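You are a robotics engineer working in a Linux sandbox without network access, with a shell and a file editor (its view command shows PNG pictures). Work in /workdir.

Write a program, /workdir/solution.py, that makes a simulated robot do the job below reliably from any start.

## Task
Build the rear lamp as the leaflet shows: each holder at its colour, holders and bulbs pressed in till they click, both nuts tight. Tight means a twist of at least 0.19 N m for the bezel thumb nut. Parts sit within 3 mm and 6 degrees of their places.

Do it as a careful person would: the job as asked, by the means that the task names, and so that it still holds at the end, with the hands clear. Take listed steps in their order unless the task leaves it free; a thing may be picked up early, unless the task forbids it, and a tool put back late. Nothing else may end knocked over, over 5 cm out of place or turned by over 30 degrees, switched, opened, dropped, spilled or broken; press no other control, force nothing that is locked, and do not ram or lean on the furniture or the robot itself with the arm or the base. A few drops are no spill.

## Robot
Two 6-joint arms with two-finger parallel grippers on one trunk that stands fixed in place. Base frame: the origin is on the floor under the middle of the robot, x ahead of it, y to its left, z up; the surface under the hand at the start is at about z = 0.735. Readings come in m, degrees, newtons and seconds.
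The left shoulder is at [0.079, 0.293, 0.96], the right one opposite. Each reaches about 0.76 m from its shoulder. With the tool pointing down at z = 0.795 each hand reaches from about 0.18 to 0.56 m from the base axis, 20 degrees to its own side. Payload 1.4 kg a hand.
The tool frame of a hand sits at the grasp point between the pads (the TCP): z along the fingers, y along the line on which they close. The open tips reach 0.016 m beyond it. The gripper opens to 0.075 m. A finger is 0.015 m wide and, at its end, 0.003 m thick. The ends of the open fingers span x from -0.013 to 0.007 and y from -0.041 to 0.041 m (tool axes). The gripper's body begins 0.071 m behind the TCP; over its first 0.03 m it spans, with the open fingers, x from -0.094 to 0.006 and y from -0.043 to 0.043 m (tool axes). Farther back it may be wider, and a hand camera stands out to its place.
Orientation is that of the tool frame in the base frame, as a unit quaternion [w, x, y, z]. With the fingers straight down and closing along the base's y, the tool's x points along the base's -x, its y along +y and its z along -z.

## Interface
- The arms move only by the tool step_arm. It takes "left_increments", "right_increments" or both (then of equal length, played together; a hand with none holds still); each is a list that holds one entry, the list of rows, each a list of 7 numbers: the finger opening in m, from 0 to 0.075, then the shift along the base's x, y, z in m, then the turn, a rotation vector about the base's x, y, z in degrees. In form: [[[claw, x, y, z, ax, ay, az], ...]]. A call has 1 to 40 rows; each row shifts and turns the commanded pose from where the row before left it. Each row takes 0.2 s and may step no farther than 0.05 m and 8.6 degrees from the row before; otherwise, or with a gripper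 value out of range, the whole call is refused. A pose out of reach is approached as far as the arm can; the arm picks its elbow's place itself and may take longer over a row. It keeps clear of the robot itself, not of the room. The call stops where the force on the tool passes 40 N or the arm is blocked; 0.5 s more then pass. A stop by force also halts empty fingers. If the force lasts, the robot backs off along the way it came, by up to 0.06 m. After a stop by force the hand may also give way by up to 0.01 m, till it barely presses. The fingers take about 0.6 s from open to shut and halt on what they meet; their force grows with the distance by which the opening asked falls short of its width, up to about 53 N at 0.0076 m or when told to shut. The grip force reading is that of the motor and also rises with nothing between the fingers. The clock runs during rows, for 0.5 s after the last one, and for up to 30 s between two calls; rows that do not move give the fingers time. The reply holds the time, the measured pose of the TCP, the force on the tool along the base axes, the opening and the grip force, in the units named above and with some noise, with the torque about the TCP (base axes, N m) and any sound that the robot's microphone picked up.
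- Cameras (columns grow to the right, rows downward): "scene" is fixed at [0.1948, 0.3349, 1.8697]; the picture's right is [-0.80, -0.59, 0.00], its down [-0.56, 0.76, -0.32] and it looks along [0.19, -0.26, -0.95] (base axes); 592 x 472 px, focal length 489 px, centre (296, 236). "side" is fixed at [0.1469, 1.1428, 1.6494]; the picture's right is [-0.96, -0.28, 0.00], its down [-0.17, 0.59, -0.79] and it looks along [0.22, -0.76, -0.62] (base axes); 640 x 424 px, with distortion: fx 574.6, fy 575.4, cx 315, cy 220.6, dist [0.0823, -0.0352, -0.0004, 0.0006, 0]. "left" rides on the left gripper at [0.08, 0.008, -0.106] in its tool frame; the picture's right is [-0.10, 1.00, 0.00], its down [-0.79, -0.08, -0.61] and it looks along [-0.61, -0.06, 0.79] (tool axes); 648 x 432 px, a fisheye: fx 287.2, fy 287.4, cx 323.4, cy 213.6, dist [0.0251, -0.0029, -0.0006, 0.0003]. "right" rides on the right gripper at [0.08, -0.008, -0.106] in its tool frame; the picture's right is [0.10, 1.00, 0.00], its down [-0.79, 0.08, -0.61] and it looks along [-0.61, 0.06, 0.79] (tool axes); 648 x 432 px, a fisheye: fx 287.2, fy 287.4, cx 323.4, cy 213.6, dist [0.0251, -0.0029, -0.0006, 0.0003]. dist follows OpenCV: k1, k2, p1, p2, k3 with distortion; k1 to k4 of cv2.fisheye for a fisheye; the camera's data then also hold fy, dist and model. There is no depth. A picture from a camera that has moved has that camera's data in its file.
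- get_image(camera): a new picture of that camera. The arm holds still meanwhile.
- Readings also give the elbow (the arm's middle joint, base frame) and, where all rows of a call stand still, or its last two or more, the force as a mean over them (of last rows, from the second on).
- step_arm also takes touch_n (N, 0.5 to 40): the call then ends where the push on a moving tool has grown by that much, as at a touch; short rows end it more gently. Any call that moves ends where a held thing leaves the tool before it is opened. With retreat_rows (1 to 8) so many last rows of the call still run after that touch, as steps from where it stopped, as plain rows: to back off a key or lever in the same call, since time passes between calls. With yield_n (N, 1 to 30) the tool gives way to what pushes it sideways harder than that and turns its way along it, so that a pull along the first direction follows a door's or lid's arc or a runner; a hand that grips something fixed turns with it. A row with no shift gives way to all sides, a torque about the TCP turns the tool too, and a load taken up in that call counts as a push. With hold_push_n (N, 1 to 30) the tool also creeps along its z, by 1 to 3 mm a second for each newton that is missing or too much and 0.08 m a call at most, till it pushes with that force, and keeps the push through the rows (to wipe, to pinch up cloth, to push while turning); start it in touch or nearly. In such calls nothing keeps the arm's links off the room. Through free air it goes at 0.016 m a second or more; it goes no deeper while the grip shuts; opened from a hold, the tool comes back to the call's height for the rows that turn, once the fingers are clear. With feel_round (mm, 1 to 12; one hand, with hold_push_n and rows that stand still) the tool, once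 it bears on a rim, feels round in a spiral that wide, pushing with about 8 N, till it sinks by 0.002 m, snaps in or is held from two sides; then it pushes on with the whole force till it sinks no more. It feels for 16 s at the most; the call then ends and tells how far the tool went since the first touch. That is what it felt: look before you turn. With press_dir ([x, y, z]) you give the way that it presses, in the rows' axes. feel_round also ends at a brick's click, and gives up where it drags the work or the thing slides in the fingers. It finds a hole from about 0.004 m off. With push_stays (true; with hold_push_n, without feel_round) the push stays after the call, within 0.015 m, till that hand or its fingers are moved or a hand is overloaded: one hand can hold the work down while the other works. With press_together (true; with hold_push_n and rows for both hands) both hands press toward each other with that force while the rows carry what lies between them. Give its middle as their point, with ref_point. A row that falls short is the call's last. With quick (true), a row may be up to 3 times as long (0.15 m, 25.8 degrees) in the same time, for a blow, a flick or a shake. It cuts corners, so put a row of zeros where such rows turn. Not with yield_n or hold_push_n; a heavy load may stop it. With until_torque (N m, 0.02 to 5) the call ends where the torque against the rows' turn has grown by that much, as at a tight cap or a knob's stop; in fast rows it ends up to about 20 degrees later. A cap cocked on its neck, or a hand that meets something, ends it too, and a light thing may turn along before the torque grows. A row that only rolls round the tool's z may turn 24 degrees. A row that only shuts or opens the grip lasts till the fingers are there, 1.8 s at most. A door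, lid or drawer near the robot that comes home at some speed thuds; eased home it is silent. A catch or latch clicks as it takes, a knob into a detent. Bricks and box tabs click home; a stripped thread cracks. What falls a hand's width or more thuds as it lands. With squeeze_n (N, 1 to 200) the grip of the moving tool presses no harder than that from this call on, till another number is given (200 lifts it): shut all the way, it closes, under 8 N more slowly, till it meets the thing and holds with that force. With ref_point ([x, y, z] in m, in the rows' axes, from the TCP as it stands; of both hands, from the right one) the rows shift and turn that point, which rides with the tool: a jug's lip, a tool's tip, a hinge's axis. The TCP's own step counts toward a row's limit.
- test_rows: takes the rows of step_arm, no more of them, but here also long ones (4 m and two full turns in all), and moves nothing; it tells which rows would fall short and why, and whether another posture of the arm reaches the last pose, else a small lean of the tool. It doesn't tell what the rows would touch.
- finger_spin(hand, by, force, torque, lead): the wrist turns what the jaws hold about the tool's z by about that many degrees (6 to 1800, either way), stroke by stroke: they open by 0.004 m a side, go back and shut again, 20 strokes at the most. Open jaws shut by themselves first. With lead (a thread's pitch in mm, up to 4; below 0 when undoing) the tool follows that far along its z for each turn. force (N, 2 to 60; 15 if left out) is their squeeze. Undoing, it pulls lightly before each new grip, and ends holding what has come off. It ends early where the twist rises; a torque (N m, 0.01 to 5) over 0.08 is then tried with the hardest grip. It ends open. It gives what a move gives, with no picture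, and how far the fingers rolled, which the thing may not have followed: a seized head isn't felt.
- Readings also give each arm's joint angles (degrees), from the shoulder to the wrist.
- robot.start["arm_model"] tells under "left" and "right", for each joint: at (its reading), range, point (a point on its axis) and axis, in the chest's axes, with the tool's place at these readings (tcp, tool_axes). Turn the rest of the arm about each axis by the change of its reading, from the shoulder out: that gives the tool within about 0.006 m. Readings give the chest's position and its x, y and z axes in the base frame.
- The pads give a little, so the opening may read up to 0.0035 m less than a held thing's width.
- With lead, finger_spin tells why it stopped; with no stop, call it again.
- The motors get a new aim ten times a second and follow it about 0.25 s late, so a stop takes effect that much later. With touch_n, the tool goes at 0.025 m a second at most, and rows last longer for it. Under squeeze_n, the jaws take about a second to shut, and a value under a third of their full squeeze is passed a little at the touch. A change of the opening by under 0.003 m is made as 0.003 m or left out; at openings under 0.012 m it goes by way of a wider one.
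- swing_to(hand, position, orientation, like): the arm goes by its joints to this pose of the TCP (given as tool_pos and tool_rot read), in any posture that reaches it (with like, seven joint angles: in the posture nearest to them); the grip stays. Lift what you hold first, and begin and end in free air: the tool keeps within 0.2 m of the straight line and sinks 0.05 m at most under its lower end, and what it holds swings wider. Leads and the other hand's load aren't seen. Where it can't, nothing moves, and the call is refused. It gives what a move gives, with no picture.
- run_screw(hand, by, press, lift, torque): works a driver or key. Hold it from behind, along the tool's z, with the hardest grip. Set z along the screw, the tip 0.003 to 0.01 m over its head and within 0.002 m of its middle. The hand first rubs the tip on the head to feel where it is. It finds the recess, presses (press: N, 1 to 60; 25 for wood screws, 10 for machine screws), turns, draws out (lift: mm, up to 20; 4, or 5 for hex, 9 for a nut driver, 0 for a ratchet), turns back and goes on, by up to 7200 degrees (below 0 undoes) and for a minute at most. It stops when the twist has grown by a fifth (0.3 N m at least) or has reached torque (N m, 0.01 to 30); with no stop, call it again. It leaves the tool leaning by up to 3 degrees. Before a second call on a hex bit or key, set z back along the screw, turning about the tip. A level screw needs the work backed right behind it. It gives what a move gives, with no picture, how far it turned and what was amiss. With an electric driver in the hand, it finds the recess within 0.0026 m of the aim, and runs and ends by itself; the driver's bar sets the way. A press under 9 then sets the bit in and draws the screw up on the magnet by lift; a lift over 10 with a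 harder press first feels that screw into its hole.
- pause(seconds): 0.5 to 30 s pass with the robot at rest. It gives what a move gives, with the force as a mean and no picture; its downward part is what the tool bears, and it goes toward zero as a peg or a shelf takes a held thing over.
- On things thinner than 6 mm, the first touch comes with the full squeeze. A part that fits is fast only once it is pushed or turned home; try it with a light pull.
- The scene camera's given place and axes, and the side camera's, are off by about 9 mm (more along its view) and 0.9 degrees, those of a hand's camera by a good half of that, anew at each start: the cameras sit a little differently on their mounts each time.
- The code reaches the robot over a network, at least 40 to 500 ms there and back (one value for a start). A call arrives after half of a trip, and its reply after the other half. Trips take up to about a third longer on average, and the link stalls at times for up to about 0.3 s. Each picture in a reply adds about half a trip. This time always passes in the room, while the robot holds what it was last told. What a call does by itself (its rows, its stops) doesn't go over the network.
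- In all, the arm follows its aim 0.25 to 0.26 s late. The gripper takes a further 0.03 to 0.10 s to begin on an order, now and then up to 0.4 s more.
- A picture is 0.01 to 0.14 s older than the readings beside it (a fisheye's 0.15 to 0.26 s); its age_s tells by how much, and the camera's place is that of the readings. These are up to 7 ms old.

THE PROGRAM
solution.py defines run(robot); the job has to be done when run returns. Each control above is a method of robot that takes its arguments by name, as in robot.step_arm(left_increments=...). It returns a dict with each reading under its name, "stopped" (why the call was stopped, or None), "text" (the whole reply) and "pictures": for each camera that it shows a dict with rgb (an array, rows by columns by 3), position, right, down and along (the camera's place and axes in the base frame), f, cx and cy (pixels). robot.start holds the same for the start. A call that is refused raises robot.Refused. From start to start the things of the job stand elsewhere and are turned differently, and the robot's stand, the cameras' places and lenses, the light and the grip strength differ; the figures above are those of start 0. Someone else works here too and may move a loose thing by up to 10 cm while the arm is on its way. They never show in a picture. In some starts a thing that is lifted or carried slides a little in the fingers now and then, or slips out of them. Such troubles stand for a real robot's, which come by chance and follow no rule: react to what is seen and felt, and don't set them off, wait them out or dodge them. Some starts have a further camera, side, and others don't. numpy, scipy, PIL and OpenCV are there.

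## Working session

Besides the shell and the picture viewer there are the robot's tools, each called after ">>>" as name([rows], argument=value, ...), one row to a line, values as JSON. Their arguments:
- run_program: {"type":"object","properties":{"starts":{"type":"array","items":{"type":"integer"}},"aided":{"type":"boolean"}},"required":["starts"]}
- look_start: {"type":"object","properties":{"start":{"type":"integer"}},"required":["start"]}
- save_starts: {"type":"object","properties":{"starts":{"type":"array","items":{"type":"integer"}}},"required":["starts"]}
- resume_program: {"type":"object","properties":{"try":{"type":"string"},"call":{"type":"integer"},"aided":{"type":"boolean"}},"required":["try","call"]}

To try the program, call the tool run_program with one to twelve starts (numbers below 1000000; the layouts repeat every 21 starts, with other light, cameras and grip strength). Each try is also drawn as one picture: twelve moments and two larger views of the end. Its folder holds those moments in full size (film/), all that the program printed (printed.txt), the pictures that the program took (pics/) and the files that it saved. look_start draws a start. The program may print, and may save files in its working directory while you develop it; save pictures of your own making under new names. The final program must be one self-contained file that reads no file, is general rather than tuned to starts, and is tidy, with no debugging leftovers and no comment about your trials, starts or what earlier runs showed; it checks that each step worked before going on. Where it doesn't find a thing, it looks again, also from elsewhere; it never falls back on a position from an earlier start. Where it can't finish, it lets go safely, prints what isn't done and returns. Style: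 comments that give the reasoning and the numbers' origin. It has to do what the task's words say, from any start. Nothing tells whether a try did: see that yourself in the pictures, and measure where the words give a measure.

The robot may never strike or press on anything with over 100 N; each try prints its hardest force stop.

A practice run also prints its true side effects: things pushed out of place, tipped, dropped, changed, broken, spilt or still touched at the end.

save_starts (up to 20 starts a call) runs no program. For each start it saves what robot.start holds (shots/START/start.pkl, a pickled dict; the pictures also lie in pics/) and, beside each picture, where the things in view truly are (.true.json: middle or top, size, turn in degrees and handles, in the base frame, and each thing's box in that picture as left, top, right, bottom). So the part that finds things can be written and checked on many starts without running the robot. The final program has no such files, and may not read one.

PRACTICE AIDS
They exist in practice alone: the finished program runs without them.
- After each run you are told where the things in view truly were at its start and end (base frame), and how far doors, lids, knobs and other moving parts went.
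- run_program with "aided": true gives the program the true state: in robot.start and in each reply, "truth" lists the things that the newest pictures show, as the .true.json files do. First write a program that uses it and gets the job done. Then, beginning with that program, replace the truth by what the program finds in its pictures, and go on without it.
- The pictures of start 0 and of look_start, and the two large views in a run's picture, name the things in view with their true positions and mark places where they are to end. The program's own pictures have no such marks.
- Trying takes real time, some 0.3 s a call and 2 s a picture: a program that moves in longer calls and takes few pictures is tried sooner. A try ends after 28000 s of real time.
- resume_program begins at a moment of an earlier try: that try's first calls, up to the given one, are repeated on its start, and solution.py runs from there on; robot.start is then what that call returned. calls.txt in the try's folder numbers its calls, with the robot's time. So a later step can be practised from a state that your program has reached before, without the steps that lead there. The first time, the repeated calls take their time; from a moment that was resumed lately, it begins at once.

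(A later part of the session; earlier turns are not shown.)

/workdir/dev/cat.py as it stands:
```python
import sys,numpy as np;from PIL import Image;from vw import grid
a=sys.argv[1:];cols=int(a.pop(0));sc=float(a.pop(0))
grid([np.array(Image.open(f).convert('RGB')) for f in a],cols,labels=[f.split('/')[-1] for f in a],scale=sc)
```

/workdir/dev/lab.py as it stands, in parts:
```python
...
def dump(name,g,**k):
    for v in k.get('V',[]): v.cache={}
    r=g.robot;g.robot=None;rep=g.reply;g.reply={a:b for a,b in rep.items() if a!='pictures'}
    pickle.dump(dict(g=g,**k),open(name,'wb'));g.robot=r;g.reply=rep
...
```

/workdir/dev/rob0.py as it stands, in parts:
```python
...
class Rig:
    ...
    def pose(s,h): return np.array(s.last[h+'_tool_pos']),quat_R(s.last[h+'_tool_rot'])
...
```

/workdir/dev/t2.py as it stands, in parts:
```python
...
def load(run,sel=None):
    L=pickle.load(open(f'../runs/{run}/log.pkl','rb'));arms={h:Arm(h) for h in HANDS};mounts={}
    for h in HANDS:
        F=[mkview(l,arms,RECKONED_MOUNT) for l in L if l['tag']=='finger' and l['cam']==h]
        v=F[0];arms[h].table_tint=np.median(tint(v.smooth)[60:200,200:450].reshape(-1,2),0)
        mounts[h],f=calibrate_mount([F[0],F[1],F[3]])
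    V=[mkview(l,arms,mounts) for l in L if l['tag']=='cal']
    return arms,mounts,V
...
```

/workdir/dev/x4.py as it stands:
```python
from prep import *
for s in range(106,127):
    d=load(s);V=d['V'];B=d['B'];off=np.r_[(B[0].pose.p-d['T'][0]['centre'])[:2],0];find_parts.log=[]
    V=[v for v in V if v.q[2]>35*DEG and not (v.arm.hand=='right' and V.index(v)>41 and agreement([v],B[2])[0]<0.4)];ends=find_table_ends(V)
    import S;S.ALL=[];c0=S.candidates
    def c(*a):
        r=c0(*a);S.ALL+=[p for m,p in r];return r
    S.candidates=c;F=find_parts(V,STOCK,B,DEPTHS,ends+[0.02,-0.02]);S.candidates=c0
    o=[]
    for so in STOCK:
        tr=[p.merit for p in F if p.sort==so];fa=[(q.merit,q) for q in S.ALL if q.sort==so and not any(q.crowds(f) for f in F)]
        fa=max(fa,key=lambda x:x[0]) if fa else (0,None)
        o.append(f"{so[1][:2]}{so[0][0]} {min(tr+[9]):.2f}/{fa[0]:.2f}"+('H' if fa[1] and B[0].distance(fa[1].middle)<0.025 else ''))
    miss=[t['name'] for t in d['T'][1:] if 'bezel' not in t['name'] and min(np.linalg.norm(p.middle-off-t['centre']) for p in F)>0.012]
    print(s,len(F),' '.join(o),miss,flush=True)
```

View /workdir/tmp/m.png

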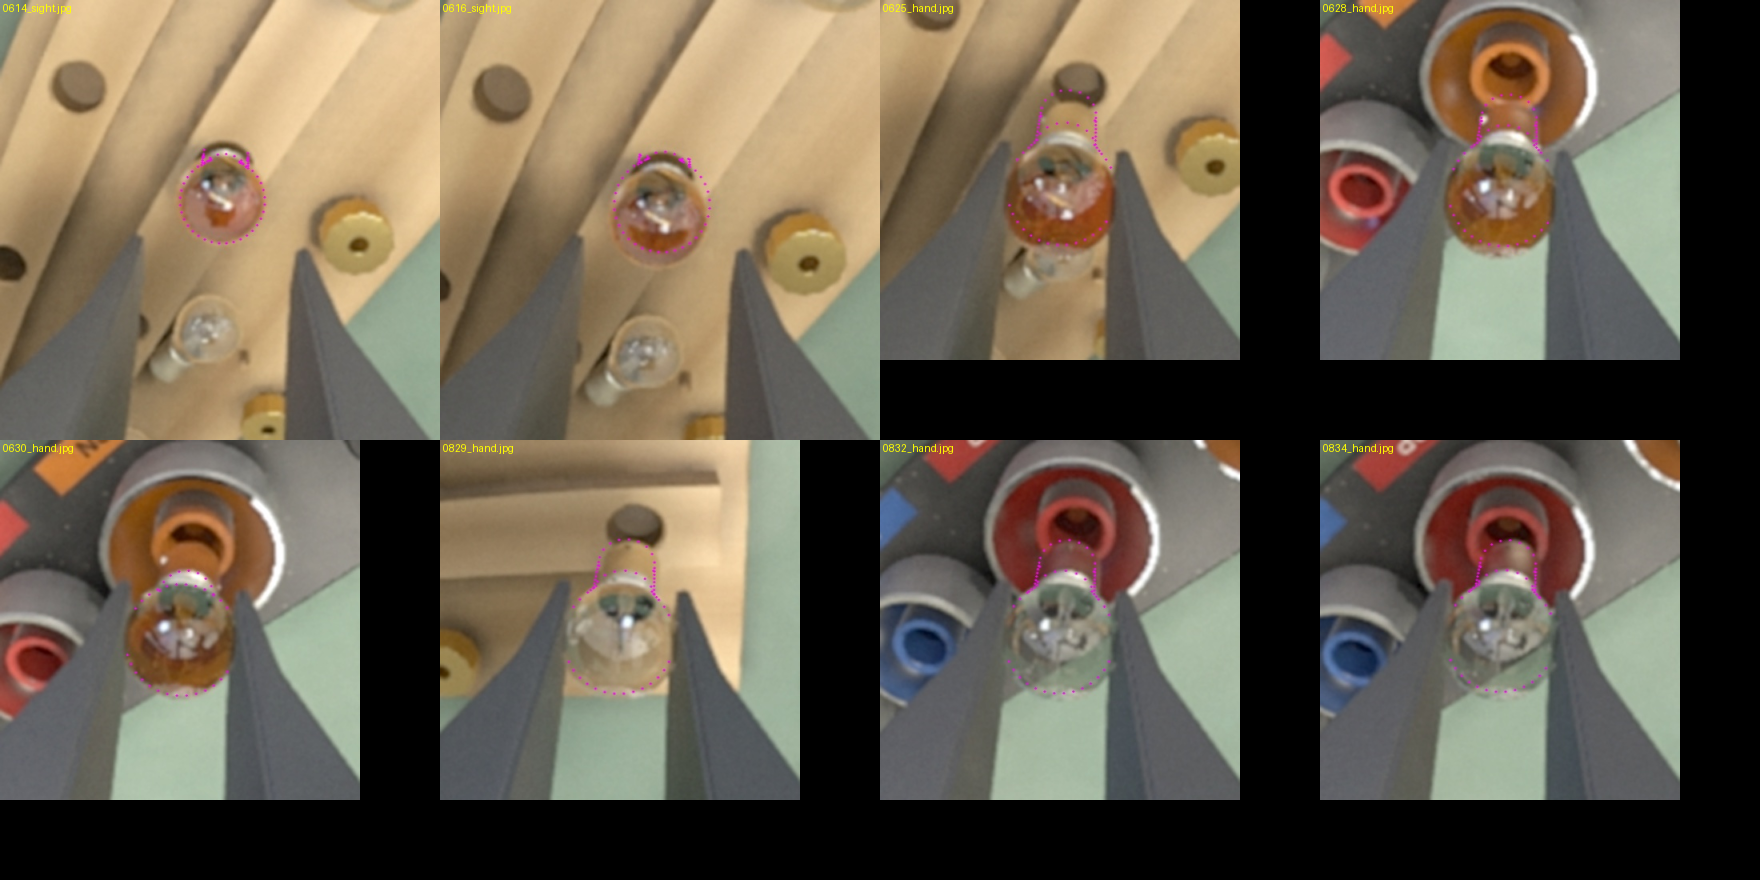

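```bash
cd /workdir/dev && D=../runs/029_start2/dbg; python3 cat.py 4 0.8 $D/0855_insp0.jpg $D/0858_sight.jpg $D/0860_sight.jpg $D/0919_sight.jpg $D/0980_sight.jpg $D/106[0-9]_sight.jpg $D/1073_hand.jpg  $D/1292_insp0.jpg $D/1292_insp1.jpg $D/129[0-9]_sight.jpg; cd ..; for r in '855/,/^\[867' '914/,/^\[924' '975/,/^\[991' '1059/,/^\[1074' '1292/,/^\[1306'; do sed -n "/^\[$r/p" runs/029_start2/out.txt | cut -c1-180 | head -14; done
```

```text
[855]   found clear bulb [ 508.43 -479.55  754.62] tilt 80.99 merit 0.52 [-0.43 -1.   -0.02]
[855] grip right cost 17.12 tilt 9.91 opening 18.80
[857]    lowered 42 [-3.4   1.35 -5.47  0.44  1.09  0.2 ] lag [ 0.49 -1.55  1.7  -0.56 -0.86 -0.71]
[858] sight q [-16.6   68.74  39.56  80.5   -5.59 104.42] 0.62 75 drift [-0.41 -0.51 -0.5  -0.02  0.01  0.01] moved in tool [-0.84 -0.65 -0.76 -0.23 -0.25  0.37]
[859]    lowered 22 [-0.6   0.11 -0.9   0.05  0.1   0.11] lag [ 0.5  -1.5   1.39 -0.4  -0.85 -0.84]
[860] sight q [-16.63  68.45  43.3   76.26  -5.53 103.88] 0.59 64 drift [ 0.25 -0.13 -0.78 -0.02 -0.02  0.05] moved in tool [ 0.2   1.3   0.08 -0.19 -0.7   0.91]
[863]    hover 0.50 [0.52 0.1  0.83]
[865]    lowered 0 [ 1.35 -0.48  6.32 -0.06 -0.23 -0.21] lag [ 0.2   0.19  1.73 -1.12 -0.29 -0.6 ]
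[866]    lowered 0 [ 2.21 -0.61  5.63 -0.62 -0.45  0.01] lag [ 0.03  0.72  1.96 -1.27  0.14 -0.38]
[866] TROUBLE the hand has met something on its way down
[866]    at reach_for:2046 < pick_up:2063 < take:2204 < put_in:2220 < work:2492
[882] plate 6 0.79 [301.84  -3.33 735.  ] -89.25 [0.71 0.6  0.35 0.08 0.07 0.07]
[906]   found brass nut [ 558.9  -504.75  752.42] tilt 0.17 merit 0.85 [-1.02 -0.54 -0.03]
[906]   found brass nut [ 533.81 -407.26  751.86] tilt 0.10 merit 0.83 [-26.12  96.95  -0.58]
[914]   found clear bulb [ 508.84 -478.67  754.97] tilt 80.92 merit 0.56 [-0.26 -0.19  0.15]
[914] grip right cost 20.87 tilt 27.48 opening 18.80
[916]    lowered 42 [ 0.29  0.07  0.82 -0.76 -0.36  0.11] lag [-0.16 -1.13  1.23 -0.1   0.8  -0.17]
[917] sight q [-17.68  66.68  41.43  74.01 -30.16 -77.67] 0.61 69 drift [-0.28  0.07  0.25 -0.05  0.02 -0.  ] moved in tool [-0.05  1.5  -0.37 -0.29  1.12 -0.27]
[918]    lowered 22 [ 0.18  0.94  2.5  -0.28  0.03  0.04] lag [-0.35 -0.87  1.25 -0.39  1.06  0.02]
[919] sight q [-18.15  67.11  44.45  70.76 -28.75 -76.99] 0.74 67 drift [ 0.15  0.09 -0.24 -0.07  0.    0.03] moved in tool [-0.3  -0.67 -0.41  0.24  1.92  0.14]
[920]    hover 2 [ 0.56 -0.28  1.54]
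[922]    lowered 0 [ 0.44 -0.22  8.43  0.05 -0.44  0.06] lag [-0.24  0.49  1.68 -1.52  0.76 -0.6 ]
[923]    lowered 0 [ 0.54  0.16  7.83 -0.03 -0.36  0.05] lag [-0.25  1.5   1.53 -2.01  0.68 -0.65]
[923] TROUBLE the hand has met something on its way down
[923]    at reach_for:2046 < pick_up:2063 < take:2204 < put_in:2220 < work:2492
[939] plate 6 0.78 [301.86  -3.3  735.  ] -89.24 [0.73 0.63 0.34 0.09 0.08 0.08]
[967]   found brass nut [ 558.86 -504.2   752.52] tilt 0.24 merit 0.86 [-0.04  0.55  0.1 ]
[967]   found brass nut [ 533.64 -407.46  751.95] tilt 0.13 merit 0.84 [-25.26  97.29  -0.47]
[975]   found clear bulb [ 518.45 -571.2   754.75] tilt 81.16 merit 0.74 [ 0.44 -0.67  0.27]
[975] grip right cost 10.36 tilt 16.16 opening 25.80
[977]    lowered 42 [ 3.1   0.45  4.91 -0.01 -0.37  0.06] lag [-0.35 -0.15 -0.32  1.15  0.64 -0.44]
[978] sight q [-30.9   68.88  34.97  60.4  -11.34 -32.95] 0.58 69 drift [-0.89  0.4   0.03 -0.05  0.    0.  ] moved in tool [-2.53  3.77 -0.69 -0.09  1.64  0.08]
[979]    lowered 22 [-1.48  0.07 -1.16 -0.11  0.02 -0.1 ] lag [-0.31  0.97 -2.82  2.59  0.76 -0.41]
[980] sight q [-31.27  73.63  30.96  61.29 -10.65 -33.  ] 0.44 68 drift [-1.29  0.11 -0.74  0.02  0.04 -0.01] moved in tool [-1.57  3.1  -0.72 -0.02 -0.35  0.01]
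[984]    hover 0 [-0.63  0.08 -1.24]
[986]    lowered 0 [ 1.17 -0.66  2.07 -0.21 -0.22  0.08] lag [-0.08 -0.21 -0.48  1.41  0.48 -0.33]
[987]    lowered 0 [-0.32 -0.31 -0.41 -0.15 -0.13  0.07] lag [-0.06  0.46 -1.93  2.41  0.52 -0.44]
[989] shut 14.30 of 14.80 28.90 [-0.91  0.37  0.85  0.03  0.15  0.04]
[991] in hand 0.49 [ 0.12  0.01 -0.09 -0.   -0.02 -0.01] TRUE d [-7.4 -2.6 -3.2] tilt 81 mine 79.5
[1059]   found clear bulb [ 509.18 -479.02  754.9 ] tilt 80.94 merit 0.56 [-0.28 -0.45  0.11]
[1059] grip right cost 14.77 tilt 18.56 opening 28.00
[1061]    lowered 42 [-1.3  -0.99 -2.81 -0.17  0.4  -0.31] lag [ 0.3  -0.13 -0.72  1.4  -0.65 -0.65]
[1062] sight q [ -9.45  68.22  42.88  77.5  -18.36  90.86] 0.77 67 drift [-0.2  -0.36 -0.43 -0.03  0.01 -0.02] moved in tool [-1.01 -0.75 -1.05  0.52 -0.42 -0.64]
[1063]    lowered 22 [-1.97 -0.48 -2.03 -0.05  0.63 -0.17] lag [ 0.36 -0.63 -0.35  0.87 -0.51 -0.5 ]
[1064] sight q [ -9.37  67.14  48.95  72.25 -17.92  91.66] 0.72 67 drift [-0.09 -0.18 -0.32 -0.01  0.01 -0.06] moved in tool [-0.02 -0.11  0.17  0.68 -0.14 -1.46]
[1066]    hover 1 [0.23 0.39 0.58]
[1068]    lowered 0 [ 1.37  0.1   2.97  0.17 -0.31  0.12] lag [ 0.3   0.35 -0.27  0.77 -0.78 -0.91]
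[1069]    lowered 0 [ 0.98  0.1   2.68  0.18 -0.15  0.1 ] lag [ 0.33  0.56  0.05  0.41 -0.97 -1.08]
[1071] shut 23.20 of 24.00 27.00 [ 1.59 -0.9   2.65 -0.02 -0.32 -0.1 ]
[1073] SLID? 0.30 0.46 [-2.68  0.08  7.43  0.21 -3.78 -0.41]
[1073] in hand 0.30 [ 0.07  0.31  0.1   0.02  0.34 -0.05] TRUE d [ 2.2 -8.  -1.1] tilt 82 mine 80.3
[1073] purpose loose
[1074]    >> step_arm stopped in row 9 (right hand): the held thing left the tool; the commanded pose is now the measured one
[1292]   found amber lens [407.23 256.28 762.74] tilt 179.95 merit 0.81 [ 0.14 -0.86  0.09]
[1292] grip left cost 11.17 tilt 55.02 opening 61.40
[1294]    lowered 42 [-0.14 -0.82 -0.56 -0.14  0.43 -0.06] lag [ 0.27  0.25  0.27 -0.24 -0.24 -0.54]
[1295] sight q [ 12.68  27.81 125.22  16.69 -56.89 -75.24] 0.70 106 drift [-0.22  0.09  0.65 -0.01 -0.02 -0.  ] moved in tool [-0.55  0.84 -0.01  0.02  0.5  -0.36]
[1296]    lowered 22 [ 1.12 -0.25  1.45 -0.47 -0.37 -0.25] lag [ 0.12  0.17  0.58 -0.59  0.37 -0.05]
[1297] sight q [ 12.72  31.33 125.61  12.44 -56.89 -75.31] 0.48 110 drift [-0.38  0.15  0.72  0.03 -0.02 -0.  ] moved in tool [-1.09  0.84  0.05  0.49 -0.67 -0.71]
[1301]    hover 0 [-0.42  0.51 -0.13]
[1303]    lowered 0 [ 1.08 -0.47  0.79  0.   -0.4   0.  ] lag [ 0.2   0.27  0.27  0.19  0.02 -0.15]
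[1305] shut 56.70 of 50.40 25.50 [ 1.18 -0.3   0.96 -0.21 -0.43  0.02]
[1305] TROUBLE the fingers did not get a proper hold
[1305]    at shut:2055 < pick_up:2064 < take:2204 < put_in:2220 < work:2492
[1307]    push 46.21 0 -> [0. 0. 0. 0. 0. 0.] [-0.09  0.03  0.26] 
[1323] plate 6 0.88 [301.37  -3.37 735.  ] -89.27 [0.63 0.59 0.25 0.07 0.09 0.06]
[1354]   found clear lens [507.89 224.41 762.27] tilt 0.43 merit 0.92 [ 0.31 -1.64 -0.13]
```

View /workdir/tmp/m.png

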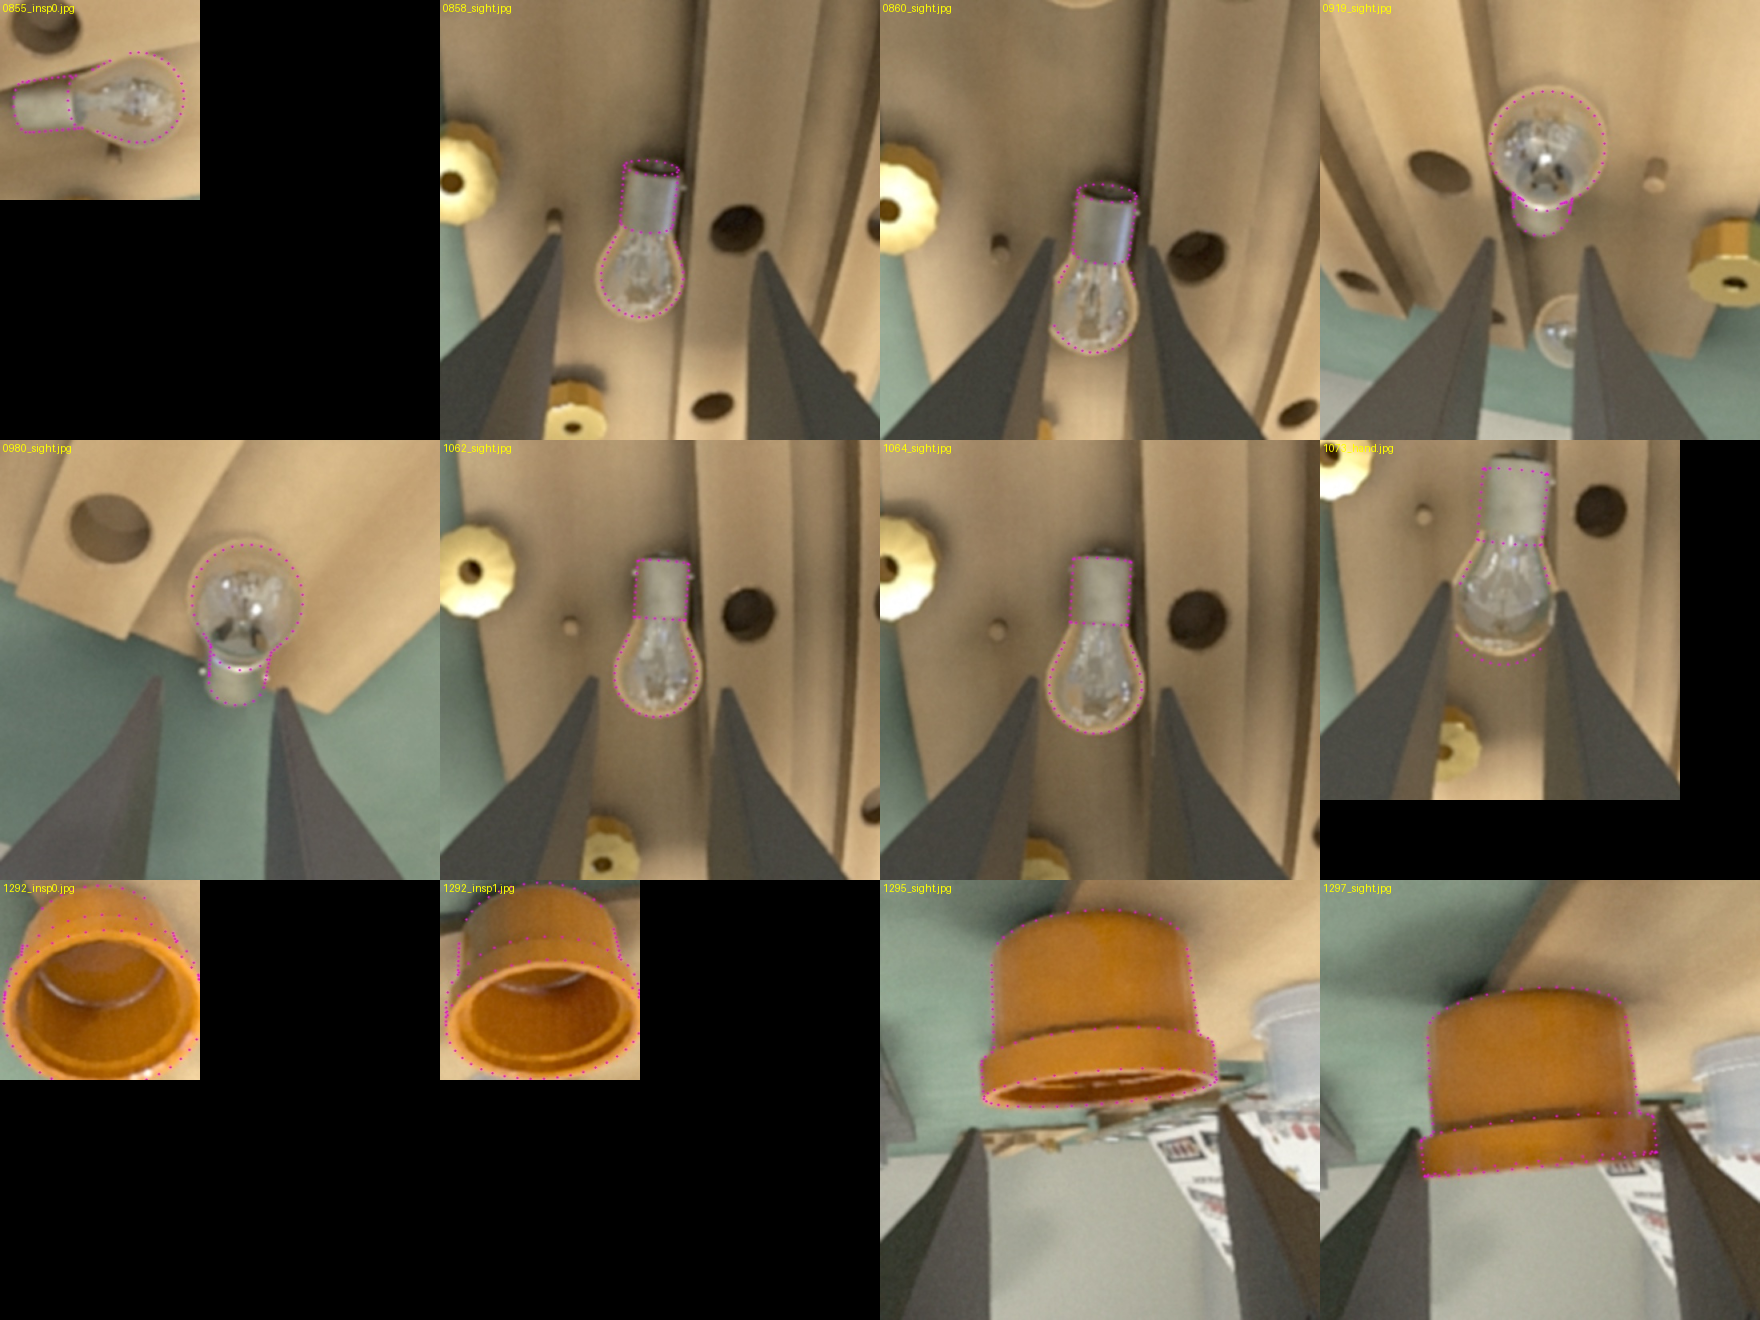

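```bash
cd /workdir && for d in runs/010_start1*; do echo $d $(ls -tr --time-style=+%T -l $d/pics | sed -n 2p | awk '{print $6}') $(ls -l --time-style=+%T $d/film.png | awk '{print $6}'); done; head -5 runs/029_start2/calls.txt; cat dev/prep.py | head -50; ls tmp tmp/data; ps aux --sort=-rss | head -5 | cut -c1-200
```

```text
runs/010_start106 00:00:00
runs/010_start107 00:00:00
runs/010_start108 00:00:00
runs/010_start109 00:00:00
runs/010_start110 00:00:00
runs/010_start111 00:00:00
runs/010_start112 00:00:00
runs/010_start113 00:00:00
runs/010_start114 00:00:00
runs/010_start115 00:00:00
runs/010_start116 00:00:00
1 1.5 s step_arm
2 3.5 s step_arm
3 6.4 s step_arm
4 8.0 s step_arm
5 8.3 s get_image
from lab import *
import lab,glob,json
def load(s):
    d=pickle.load(open(f'/workdir/tmp/data/{s}.pkl','rb'))
    for v in d['V']: v.rgb=cv2.imdecode(v.rgb,1);v.cache={}
    T=json.load(open(f'/workdir/shots/{s%21}/pics/000_scene.true.json'))['things'];d['T']=T
    d['B']=[Body(sh,b.pose) for sh,b in zip((HOUSING,BOARD,RACK,BEZEL,LEAFLET,REST),d['B'])]
    return d
if __name__=='__main__':
  lab.OUT=open('/dev/null','w')
  for f in sorted(glob.glob(f'/workdir/runs/{sys.argv[1]}_start*/state.pkl')):
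    s=int(f.split('start')[1].split('/')[0]);d=pickle.load(open(f,'rb'));V=d['V'];g=d['g'];png=[v.rgb for v in V]
    for v in V: v.rgb=cv2.imdecode(v.rgb,1)
    t=time.time()
    try: B=furnish(g,V)
    except Trouble as e: print(s,e);continue
    T={t['name']:t for t in json.load(open(f'/workdir/shots/{s%21}/pics/000_scene.true.json'))['things']}
    print(s,round(time.time()-t),'res',(np.array([v.tool.minus(v.reckoned()) for v in V])/s6).std(0),[float(round(agreement(V[::3],b,B)[0],2)) for b in B],'dH',(B[0].pose.p-T['rear lamp housing']['centre'])[:2]*1000,'dZ',(B[3].pose.p-T['lamp bezel']['centre'])[:2]*1000,flush=True)
    for v,p in zip(V,png): v.rgb=p;v.cache={}
    pickle.dump(dict(g=g,V=V,B=B),open(f'/workdir/tmp/data/{s}.pkl','wb'))
tmp:
1460.pkl
a.png
a.txt
b.png
b.txt
ba1_005_start0.pkl
ba1_005_start13.pkl
ba1_006_start13.pkl
cal2_005_start0.pkl
cal2_005_start13.pkl
cal_005_start0.pkl
cal_005_start13.pkl
data
m.png
m0.png
m1.png
m2.png
m3.png
o1
o2
parts0.pkl
prof
short
src_bak_028
x4.out

tmp/data:
106.pkl
107.pkl
108.pkl
109.pkl
110.pkl
111.pkl
112.pkl
113.pkl
114.pkl
115.pkl
116.pkl
117.pkl
118.pkl
119.pkl
120.pkl
121.pkl
122.pkl
123.pkl
124.pkl
125.pkl
126.pkl
F106.pkl
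F107.pkl
F108.pkl
F109.pkl
F110.pkl
F111.pkl
F112.pkl
F113.pkl
F114.pkl
F115.pkl
F116.pkl
F117.pkl
F118.pkl
F119.pkl
F120.pkl
F121.pkl
F122.pkl
F123.pkl
F124.pkl
F125.pkl
F126.pkl
USER       PID %CPU %MEM    VSZ   RSS TTY      STAT START   TIME COMMAND
root         1  0.6  0.3  65184 13236 ?        S<Ll 07:02   0:23 /process_api --firecracker-init --addr 0.0.0.0:2024 --max-ws-buffer-size 32768 --block-local-connections --log-vsock-port 5002 --contro
agent     2187  0.0  0.1   5992  5016 ?        Ss   07:05   0:00 bash /dev/fd/3
agent     3328  0.0  0.1   7112  4224 ?        R    08:03   0:00 ps aux --sort=-rssls: cannot access 'runs/010_start106/pics': No such file or directory
ls: cannot access 'runs/010_start107/pics': No such file or directory
ls: cannot access 'runs/010_start108/pics': No such file or directory
ls: cannot access 'runs/010_start109/pics': No such file or directory
ls: cannot access 'runs/010_start110/pics': No such file or directory
ls: cannot access 'runs/010_start111/pics': No such file or directory
ls: cannot access 'runs/010_start112/pics': No such file or directory
ls: cannot access 'runs/010_start113/pics': No such file or directory
ls: cannot access 'runs/010_start114/pics': No such file or directory
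ls: cannot access 'runs/010_start115/pics': No such file or directory
ls: cannot access 'runs/010_start116/pics': No such file or directory
```

```bash
cd /workdir/dev && mkdir -p ../tmp/layout && python3 - <<'EOF'
s=open('x4.py').read()
s=s.replace("for s in range(106,127):","for s in range(106+int(sys.argv[1]),127,2):")
s+="""    pickle.dump(dict(B=[(b.pose.p,b.pose.R) for b in B],F=[(p.sort,p.pose.p,p.pose.R) for p in F],ends=ends,err={v.arm.hand:v.arm.error for v in V}),open(f'/workdir/tmp/layout/{s%21}.pkl','wb'))
"""
open('x4.py','w').write(s)
EOF
export OMP_NUM_THREADS=1 OPENBLAS_NUM_THREADS=1; (python3 x4.py 0 > ../tmp/x4a.out 2>&1 &) ; (python3 x4.py 1 > ../tmp/x4b.out 2>&1 &); cat kin.py | head -40; python3 - <<'EOF'
import pickle,numpy as np
np.set_printoptions(precision=4,suppress=True,linewidth=200)
for s in (0,1,2):
    d=pickle.load(open(f'/workdir/shots/{s}/start.pkl','rb'));m=d['arm_model']['right']
    if s<2: print(m, d['right_joint angles'],d['right_tool_pos'],d['chest position'],d['chest axes'])
import os;print(os.listdir('/workdir/runs/005_start0'),os.listdir('/workdir/runs/029_start2'))
EOF
```

```text
import numpy as np
from scipy.spatial.transform import Rotation
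SIDE={'left':1.0,'right':-1.0}
BASE_X,BASE_Y,SHOULDER_OUT,SHOULDER_Z=0.06,0.3,0.02,0.96
UPPER,FORE,FORE_SET,WRIST,HAND,CRANK=0.264,0.245,0.06,0.074,0.1663,0.044
FORE_LEN,FORE_BEND=np.hypot(FORE,FORE_SET),np.arctan2(FORE_SET,FORE)
LOW=np.radians([-148,-88,2,-88,-88,-118]);HIGH=np.radians([148,118,175,88,88,118])
DOWN=np.diag([-1.0,1.0,-1.0])
def turn(axis,a):
    a=np.asarray(a,float);c,s=np.cos(a),np.sin(a)
    R=np.zeros(a.shape+(3,3));i,j=(axis+1)%3,(axis+2)%3
    R[...,axis,axis]=1;R[...,i,i]=c;R[...,j,j]=c;R[...,i,j]=-s;R[...,j,i]=s
    return R
def expm(v): return Rotation.from_rotvec(v).as_matrix()
def logm(R): return Rotation.from_matrix(R).as_rotvec()
def quat_R(q): return Rotation.from_quat([q[1],q[2],q[3],q[0]]).as_matrix()
def joints(hand,reading):
    q=np.radians(reading);s=SIDE[hand]
    return np.array([-s*q[0],q[1],q[3],q[4],s*(q[5]-np.pi/2),s*q[6]])
def chain(hand,a):
    a=np.asarray(a,float)
    R1=turn(2,a[...,0]);base=np.array([BASE_X,SIDE[hand]*BASE_Y,SHOULDER_Z])
    sh=base+R1@np.array([SHOULDER_OUT,0,0])
    R2=R1@turn(1,a[...,1]);el=sh+R2@np.array([0,0,UPPER])
    R3=R2@turn(1,a[...,2]-np.pi/2);wr=el+R3@np.array([FORE,0,FORE_SET])
    R4=R3@turn(1,a[...,3]-np.pi/2);w=wr+R4@np.array([0,0,-WRIST])
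    R5=R4@turn(0,a[...,4]);R=R5@turn(2,a[...,5])@DOWN
    p=w+R@np.array([CRANK,0,HAND])
    pts=np.stack([np.broadcast_to(base,p.shape),sh,el,wr,w,w],-2)
    ax=np.stack([R1[...,2],R1[...,1],R1[...,1],R1[...,1],R4[...,0],R5[...,2]],-2)
    return p,R,pts,ax
def fk(hand,a): return chain(hand,a)[:2]
def ik(hand,p,R):
    p=np.asarray(p,float);R=np.asarray(R,float)
    w=p-R@np.array([CRANK,0,HAND])-np.array([BASE_X,SIDE[hand]*BASE_Y,SHOULDER_Z])
    a1=np.arctan2(w[...,1],w[...,0])
    M=np.swapaxes(turn(2,a1),-1,-2)@R@DOWN
    pitch=np.arctan2(M[...,0,2],M[...,2,2]);a5=-np.arcsin(np.clip(M[...,1,2],-1,1))
    a6=np.arctan2(M[...,1,0],M[...,1,1])
    r=np.hypot(w[...,0],w[...,1])-SHOULDER_OUT+WRIST*np.sin(pitch);z=w[...,2]+WRIST*np.cos(pitch)
{'at': [-34.7, 4.14, 0.0, 92.83, 82.42, 90.68, -34.62], 'range': [[-148.0, 173.0], [-88.0, 118.0], [0.0, 0.0], [2.0, 175.0], [-88.0, 88.0], [2.0, 178.0], [-118.0, 118.0]], 'point': [[0.06, -0.3, -0.0409], [0.0765, -0.3114, 0.0], [0.0765, -0.3114, 0.0], [0.0921, -0.3222, 0.2633], [0.298, -0.4648, 0.2932], [0.3311, -0.4878, 0.2196], [0.2987, -0.4658, 0.1839]], 'axis': [[0.0, 0.0, 1.0], [0.5693, 0.8221, 0.0], [0.0, 0.0, 0.0], [0.5693, 0.8221, 0.0], [0.5693, 0.8221, 0.0], [-0.8221, 0.5693, -0.0108], [0.0021, -0.0159, -0.9999]], 'slides': [False, False, False, False, False, False, False], 'tcp': [0.255, -0.4678, 0.0528], 'tool_axes': [[-1.0, 0.0015, -0.0022], [0.0015, 0.9999, -0.0159], [0.0021, -0.0159, -0.9999]]} [-34.7, 4.1, 0.0, 92.8, 82.4, 90.7, -34.6] [0.2553, -0.4677, 1.0128] [0.0001, 0.0001, 0.96] [[1.0, 0.0004, 0.0], [-0.0004, 1.0, 0.0], [0.0, 0.0, 1.0]]
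{'at': [-28.52, 5.64, 0.0, 104.09, 70.4, 90.76, -28.38], 'range': [[-148.0, 173.0], [-88.0, 118.0], [0.0, 0.0], [2.0, 175.0], [-88.0, 88.0], [2.0, 178.0], [-118.0, 118.0]], 'point': [[0.06, -0.3, -0.0409], [0.0776, -0.3095, 0.0], [0.0776, -0.3095, 0.0], [0.1004, -0.3219, 0.2627], [0.3208, -0.4417, 0.2365], [0.3553, -0.4605, 0.1624], [0.3204, -0.442, 0.1272]], 'axis': [[0.0, 0.0, 1.0], [0.4775, 0.8786, 0.0], [0.0, 0.0, 0.0], [0.4775, 0.8786, 0.0], [0.4775, 0.8786, 0.0], [-0.8786, 0.4775, 0.0022], [-0.0083, -0.0106, -0.9999]], 'slides': [False, False, False, False, False, False, False], 'tcp': [0.2753, -0.4433, -0.0034], 'tool_axes': [[-1.0, 0.0024, 0.0082], [0.0024, 0.9999, -0.0106], [-0.0083, -0.0106, -0.9999]]} [-28.5, 5.6, 0.0, 104.1, 70.4, 90.8, -28.4] [0.2753, -0.4431, 0.9567] [0.0001, -0.0001, 0.9601] [[1.0, 0.0004, 0.0], [-0.0004, 1.0, 0.0], [0.0, 0.0, 1.0]]
['calls.txt', 'solution.py', 'printed.txt', 'film.png'] ['film', 'calls.txt', 'solution.py', 'ck', 'printed.txt', 'out.txt', 'pics', 'stock', 'dbg', 'film.png']
```

```bash
cd /workdir/dev && D=../runs/029_start2/dbg; python3 cat.py 4 0.8 $D/0975_insp*.jpg $D/0978_sight.jpg $D/099*_hand.jpg; sed -n '/^\[989/,/^\[1020/p' ../runs/029_start2/out.txt | cut -c1-170;  sed -n 985,995p ../runs/029_start2/calls.txt; cat ../tmp/x4?.out | cut -c1-220
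```

```text
[989] shut 14.30 of 14.80 28.90 [-0.91  0.37  0.85  0.03  0.15  0.04]
[991] in hand 0.49 [ 0.12  0.01 -0.09 -0.   -0.02 -0.01] TRUE d [-7.4 -2.6 -3.2] tilt 81 mine 79.5
[991] purpose lay
[993] in hand 0.54 [ 0.32 -0.01 -0.14 -0.07  0.49 -0.16] TRUE d [ 2.9 -2.3  1.8] tilt 83 mine 80.6
[996]    lowered -1 [ 1.27 -0.67  0.96 -0.28 -0.11 -0.14] lag [-0.31 -1.03  0.35  0.98  1.03 -0.22]
[1006]   found clear bulb [ 341.82 -434.89  745.49] tilt 81.10 merit 0.63 [ 0.51  0.89 -0.31]
[1006] grip right cost 3.49 tilt 36.10 opening 35.00
[1008]    lowered 42 [-2.3  -0.71 -1.43 -0.08  0.43 -0.08] lag [ 0.46 -0.53 -0.52  1.58 -0.87 -1.31]
[1009] sight q [  3.04  30.54 130.09  22.61 -38.02  82.33] 0.59 69 drift [ 0.07 -0.34  0.27 -0.01 -0.    0.  ] moved in tool [-0.73  0.9  -0.27 -0.18  0.07 -0.17]
[1010]    lowered 22 [ 2.4  -0.3   1.47 -0.16 -0.58 -0.01] lag [ 0.47 -0.35 -0.37  1.82 -0.68 -1.3 ]
[1011] sight q [  3.27  34.24 129.89  18.44 -38.11  82.12] 0.62 69 drift [ 0.08 -0.09 -0.05 -0.   -0.01  0.03] moved in tool [ 0.09  0.01 -0.06 -0.47  0.03  0.45]
[1012]    hover 2 [-0.49  0.16  1.69]
[1014]    lowered 0 [ 1.57 -0.24  0.    0.05 -0.24  0.23] lag [ 0.42 -0.66 -0.13  1.77 -0.37 -1.35]
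[1016] shut 24.50 of 24.00 27.00 [ 1.27  0.44 -0.38  0.12 -0.37  0.09]
[1018] SLID? 0.44 0.46 [ 0.66 -0.11 -0.58  0.07  1.12 -0.07]
[1018] in hand 0.44 [ 0.17  0.04  0.16 -0.08  0.68  0.08] TRUE d [ 3.  -5.8  0.1] tilt 82 mine 81.9
[1018] purpose loose
[1020]    lowered 0 [-1.58  0.65 -1.54  0.09  0.64  0.17] lag [ 0.7  -0.58 -0.53  0.89 -0.78 -0.99]
985 1901.0 s step_arm
986 1902.4 s step_arm
987 1903.6 s step_arm
988 1905.3 s step_arm
989 1906.7 s step_arm
990 1908.9 s step_arm
991 1909.2 s get_image
992 1913.4 s step_arm
993 1913.7 s get_image
994 1915.3 s step_arm
995 1916.9 s step_arm
```

View /workdir/tmp/m.png

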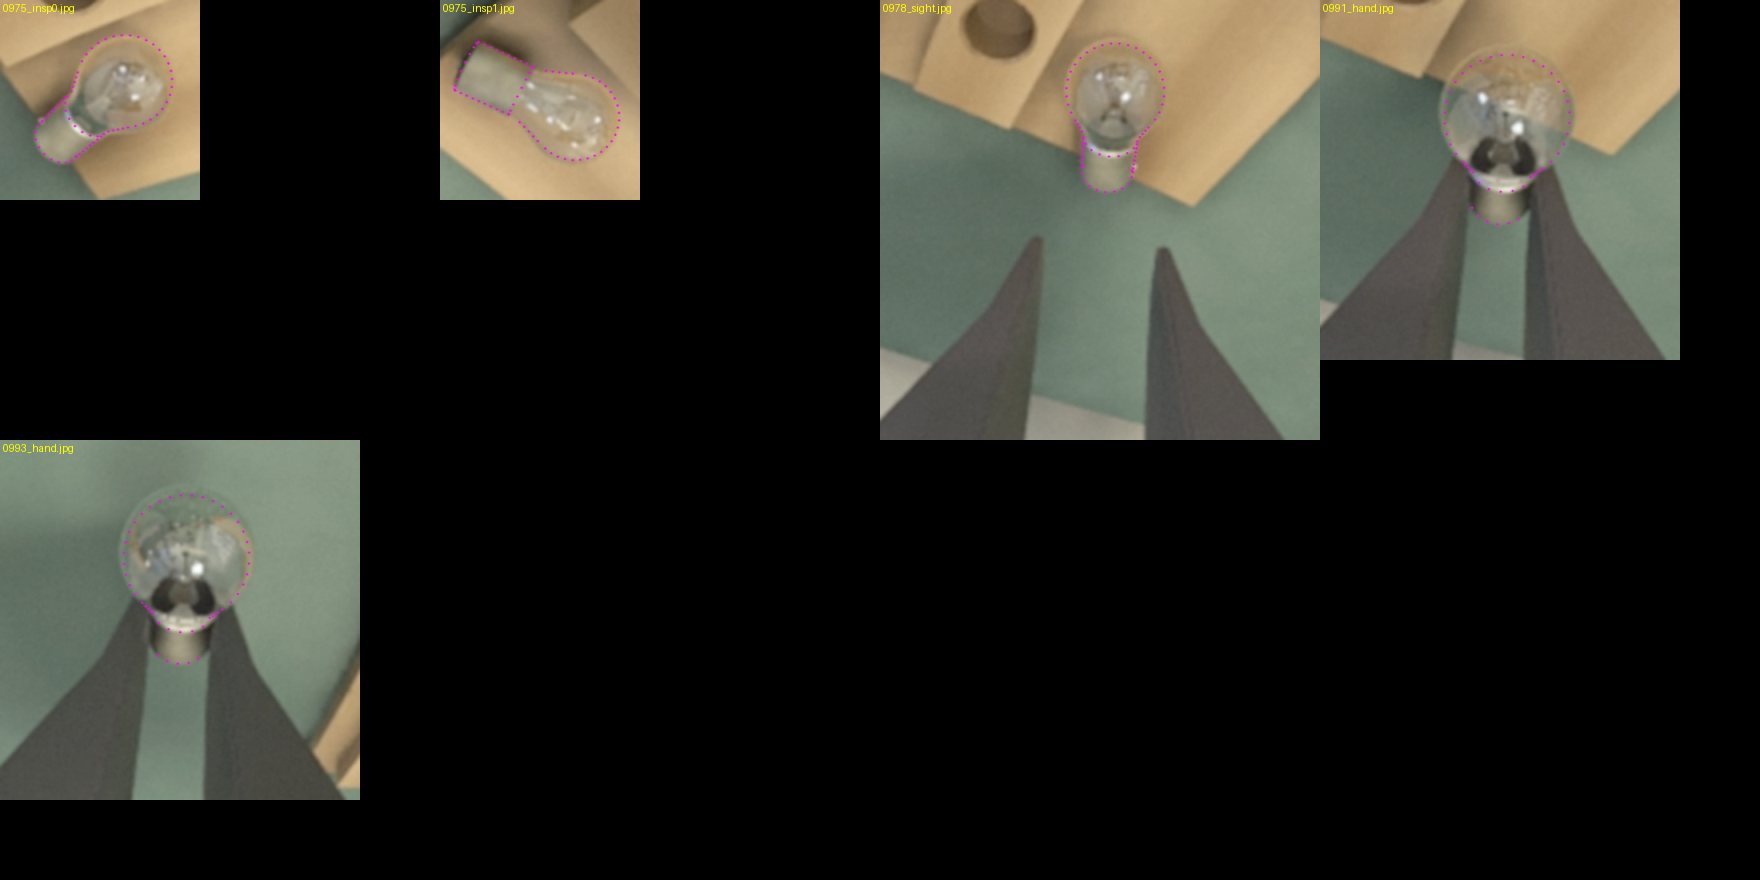

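```bash
cd /workdir && wc -l src/* && cat tmp/x4a.out tmp/x4b.out | cut -c1-200 | tail -60; ls tmp/layout; pgrep -af python
```

```text
   243 src/p1_arm.py
   229 src/p2_view.py
   267 src/p3_shape.py
   151 src/p4_parts.py
   115 src/p5_find.py
   297 src/p5b_parts.py
   138 src/p6_rig.py
   310 src/p7_plan.py
   192 src/p8_eyes.py
   582 src/p9_job.py
  2524 total
```

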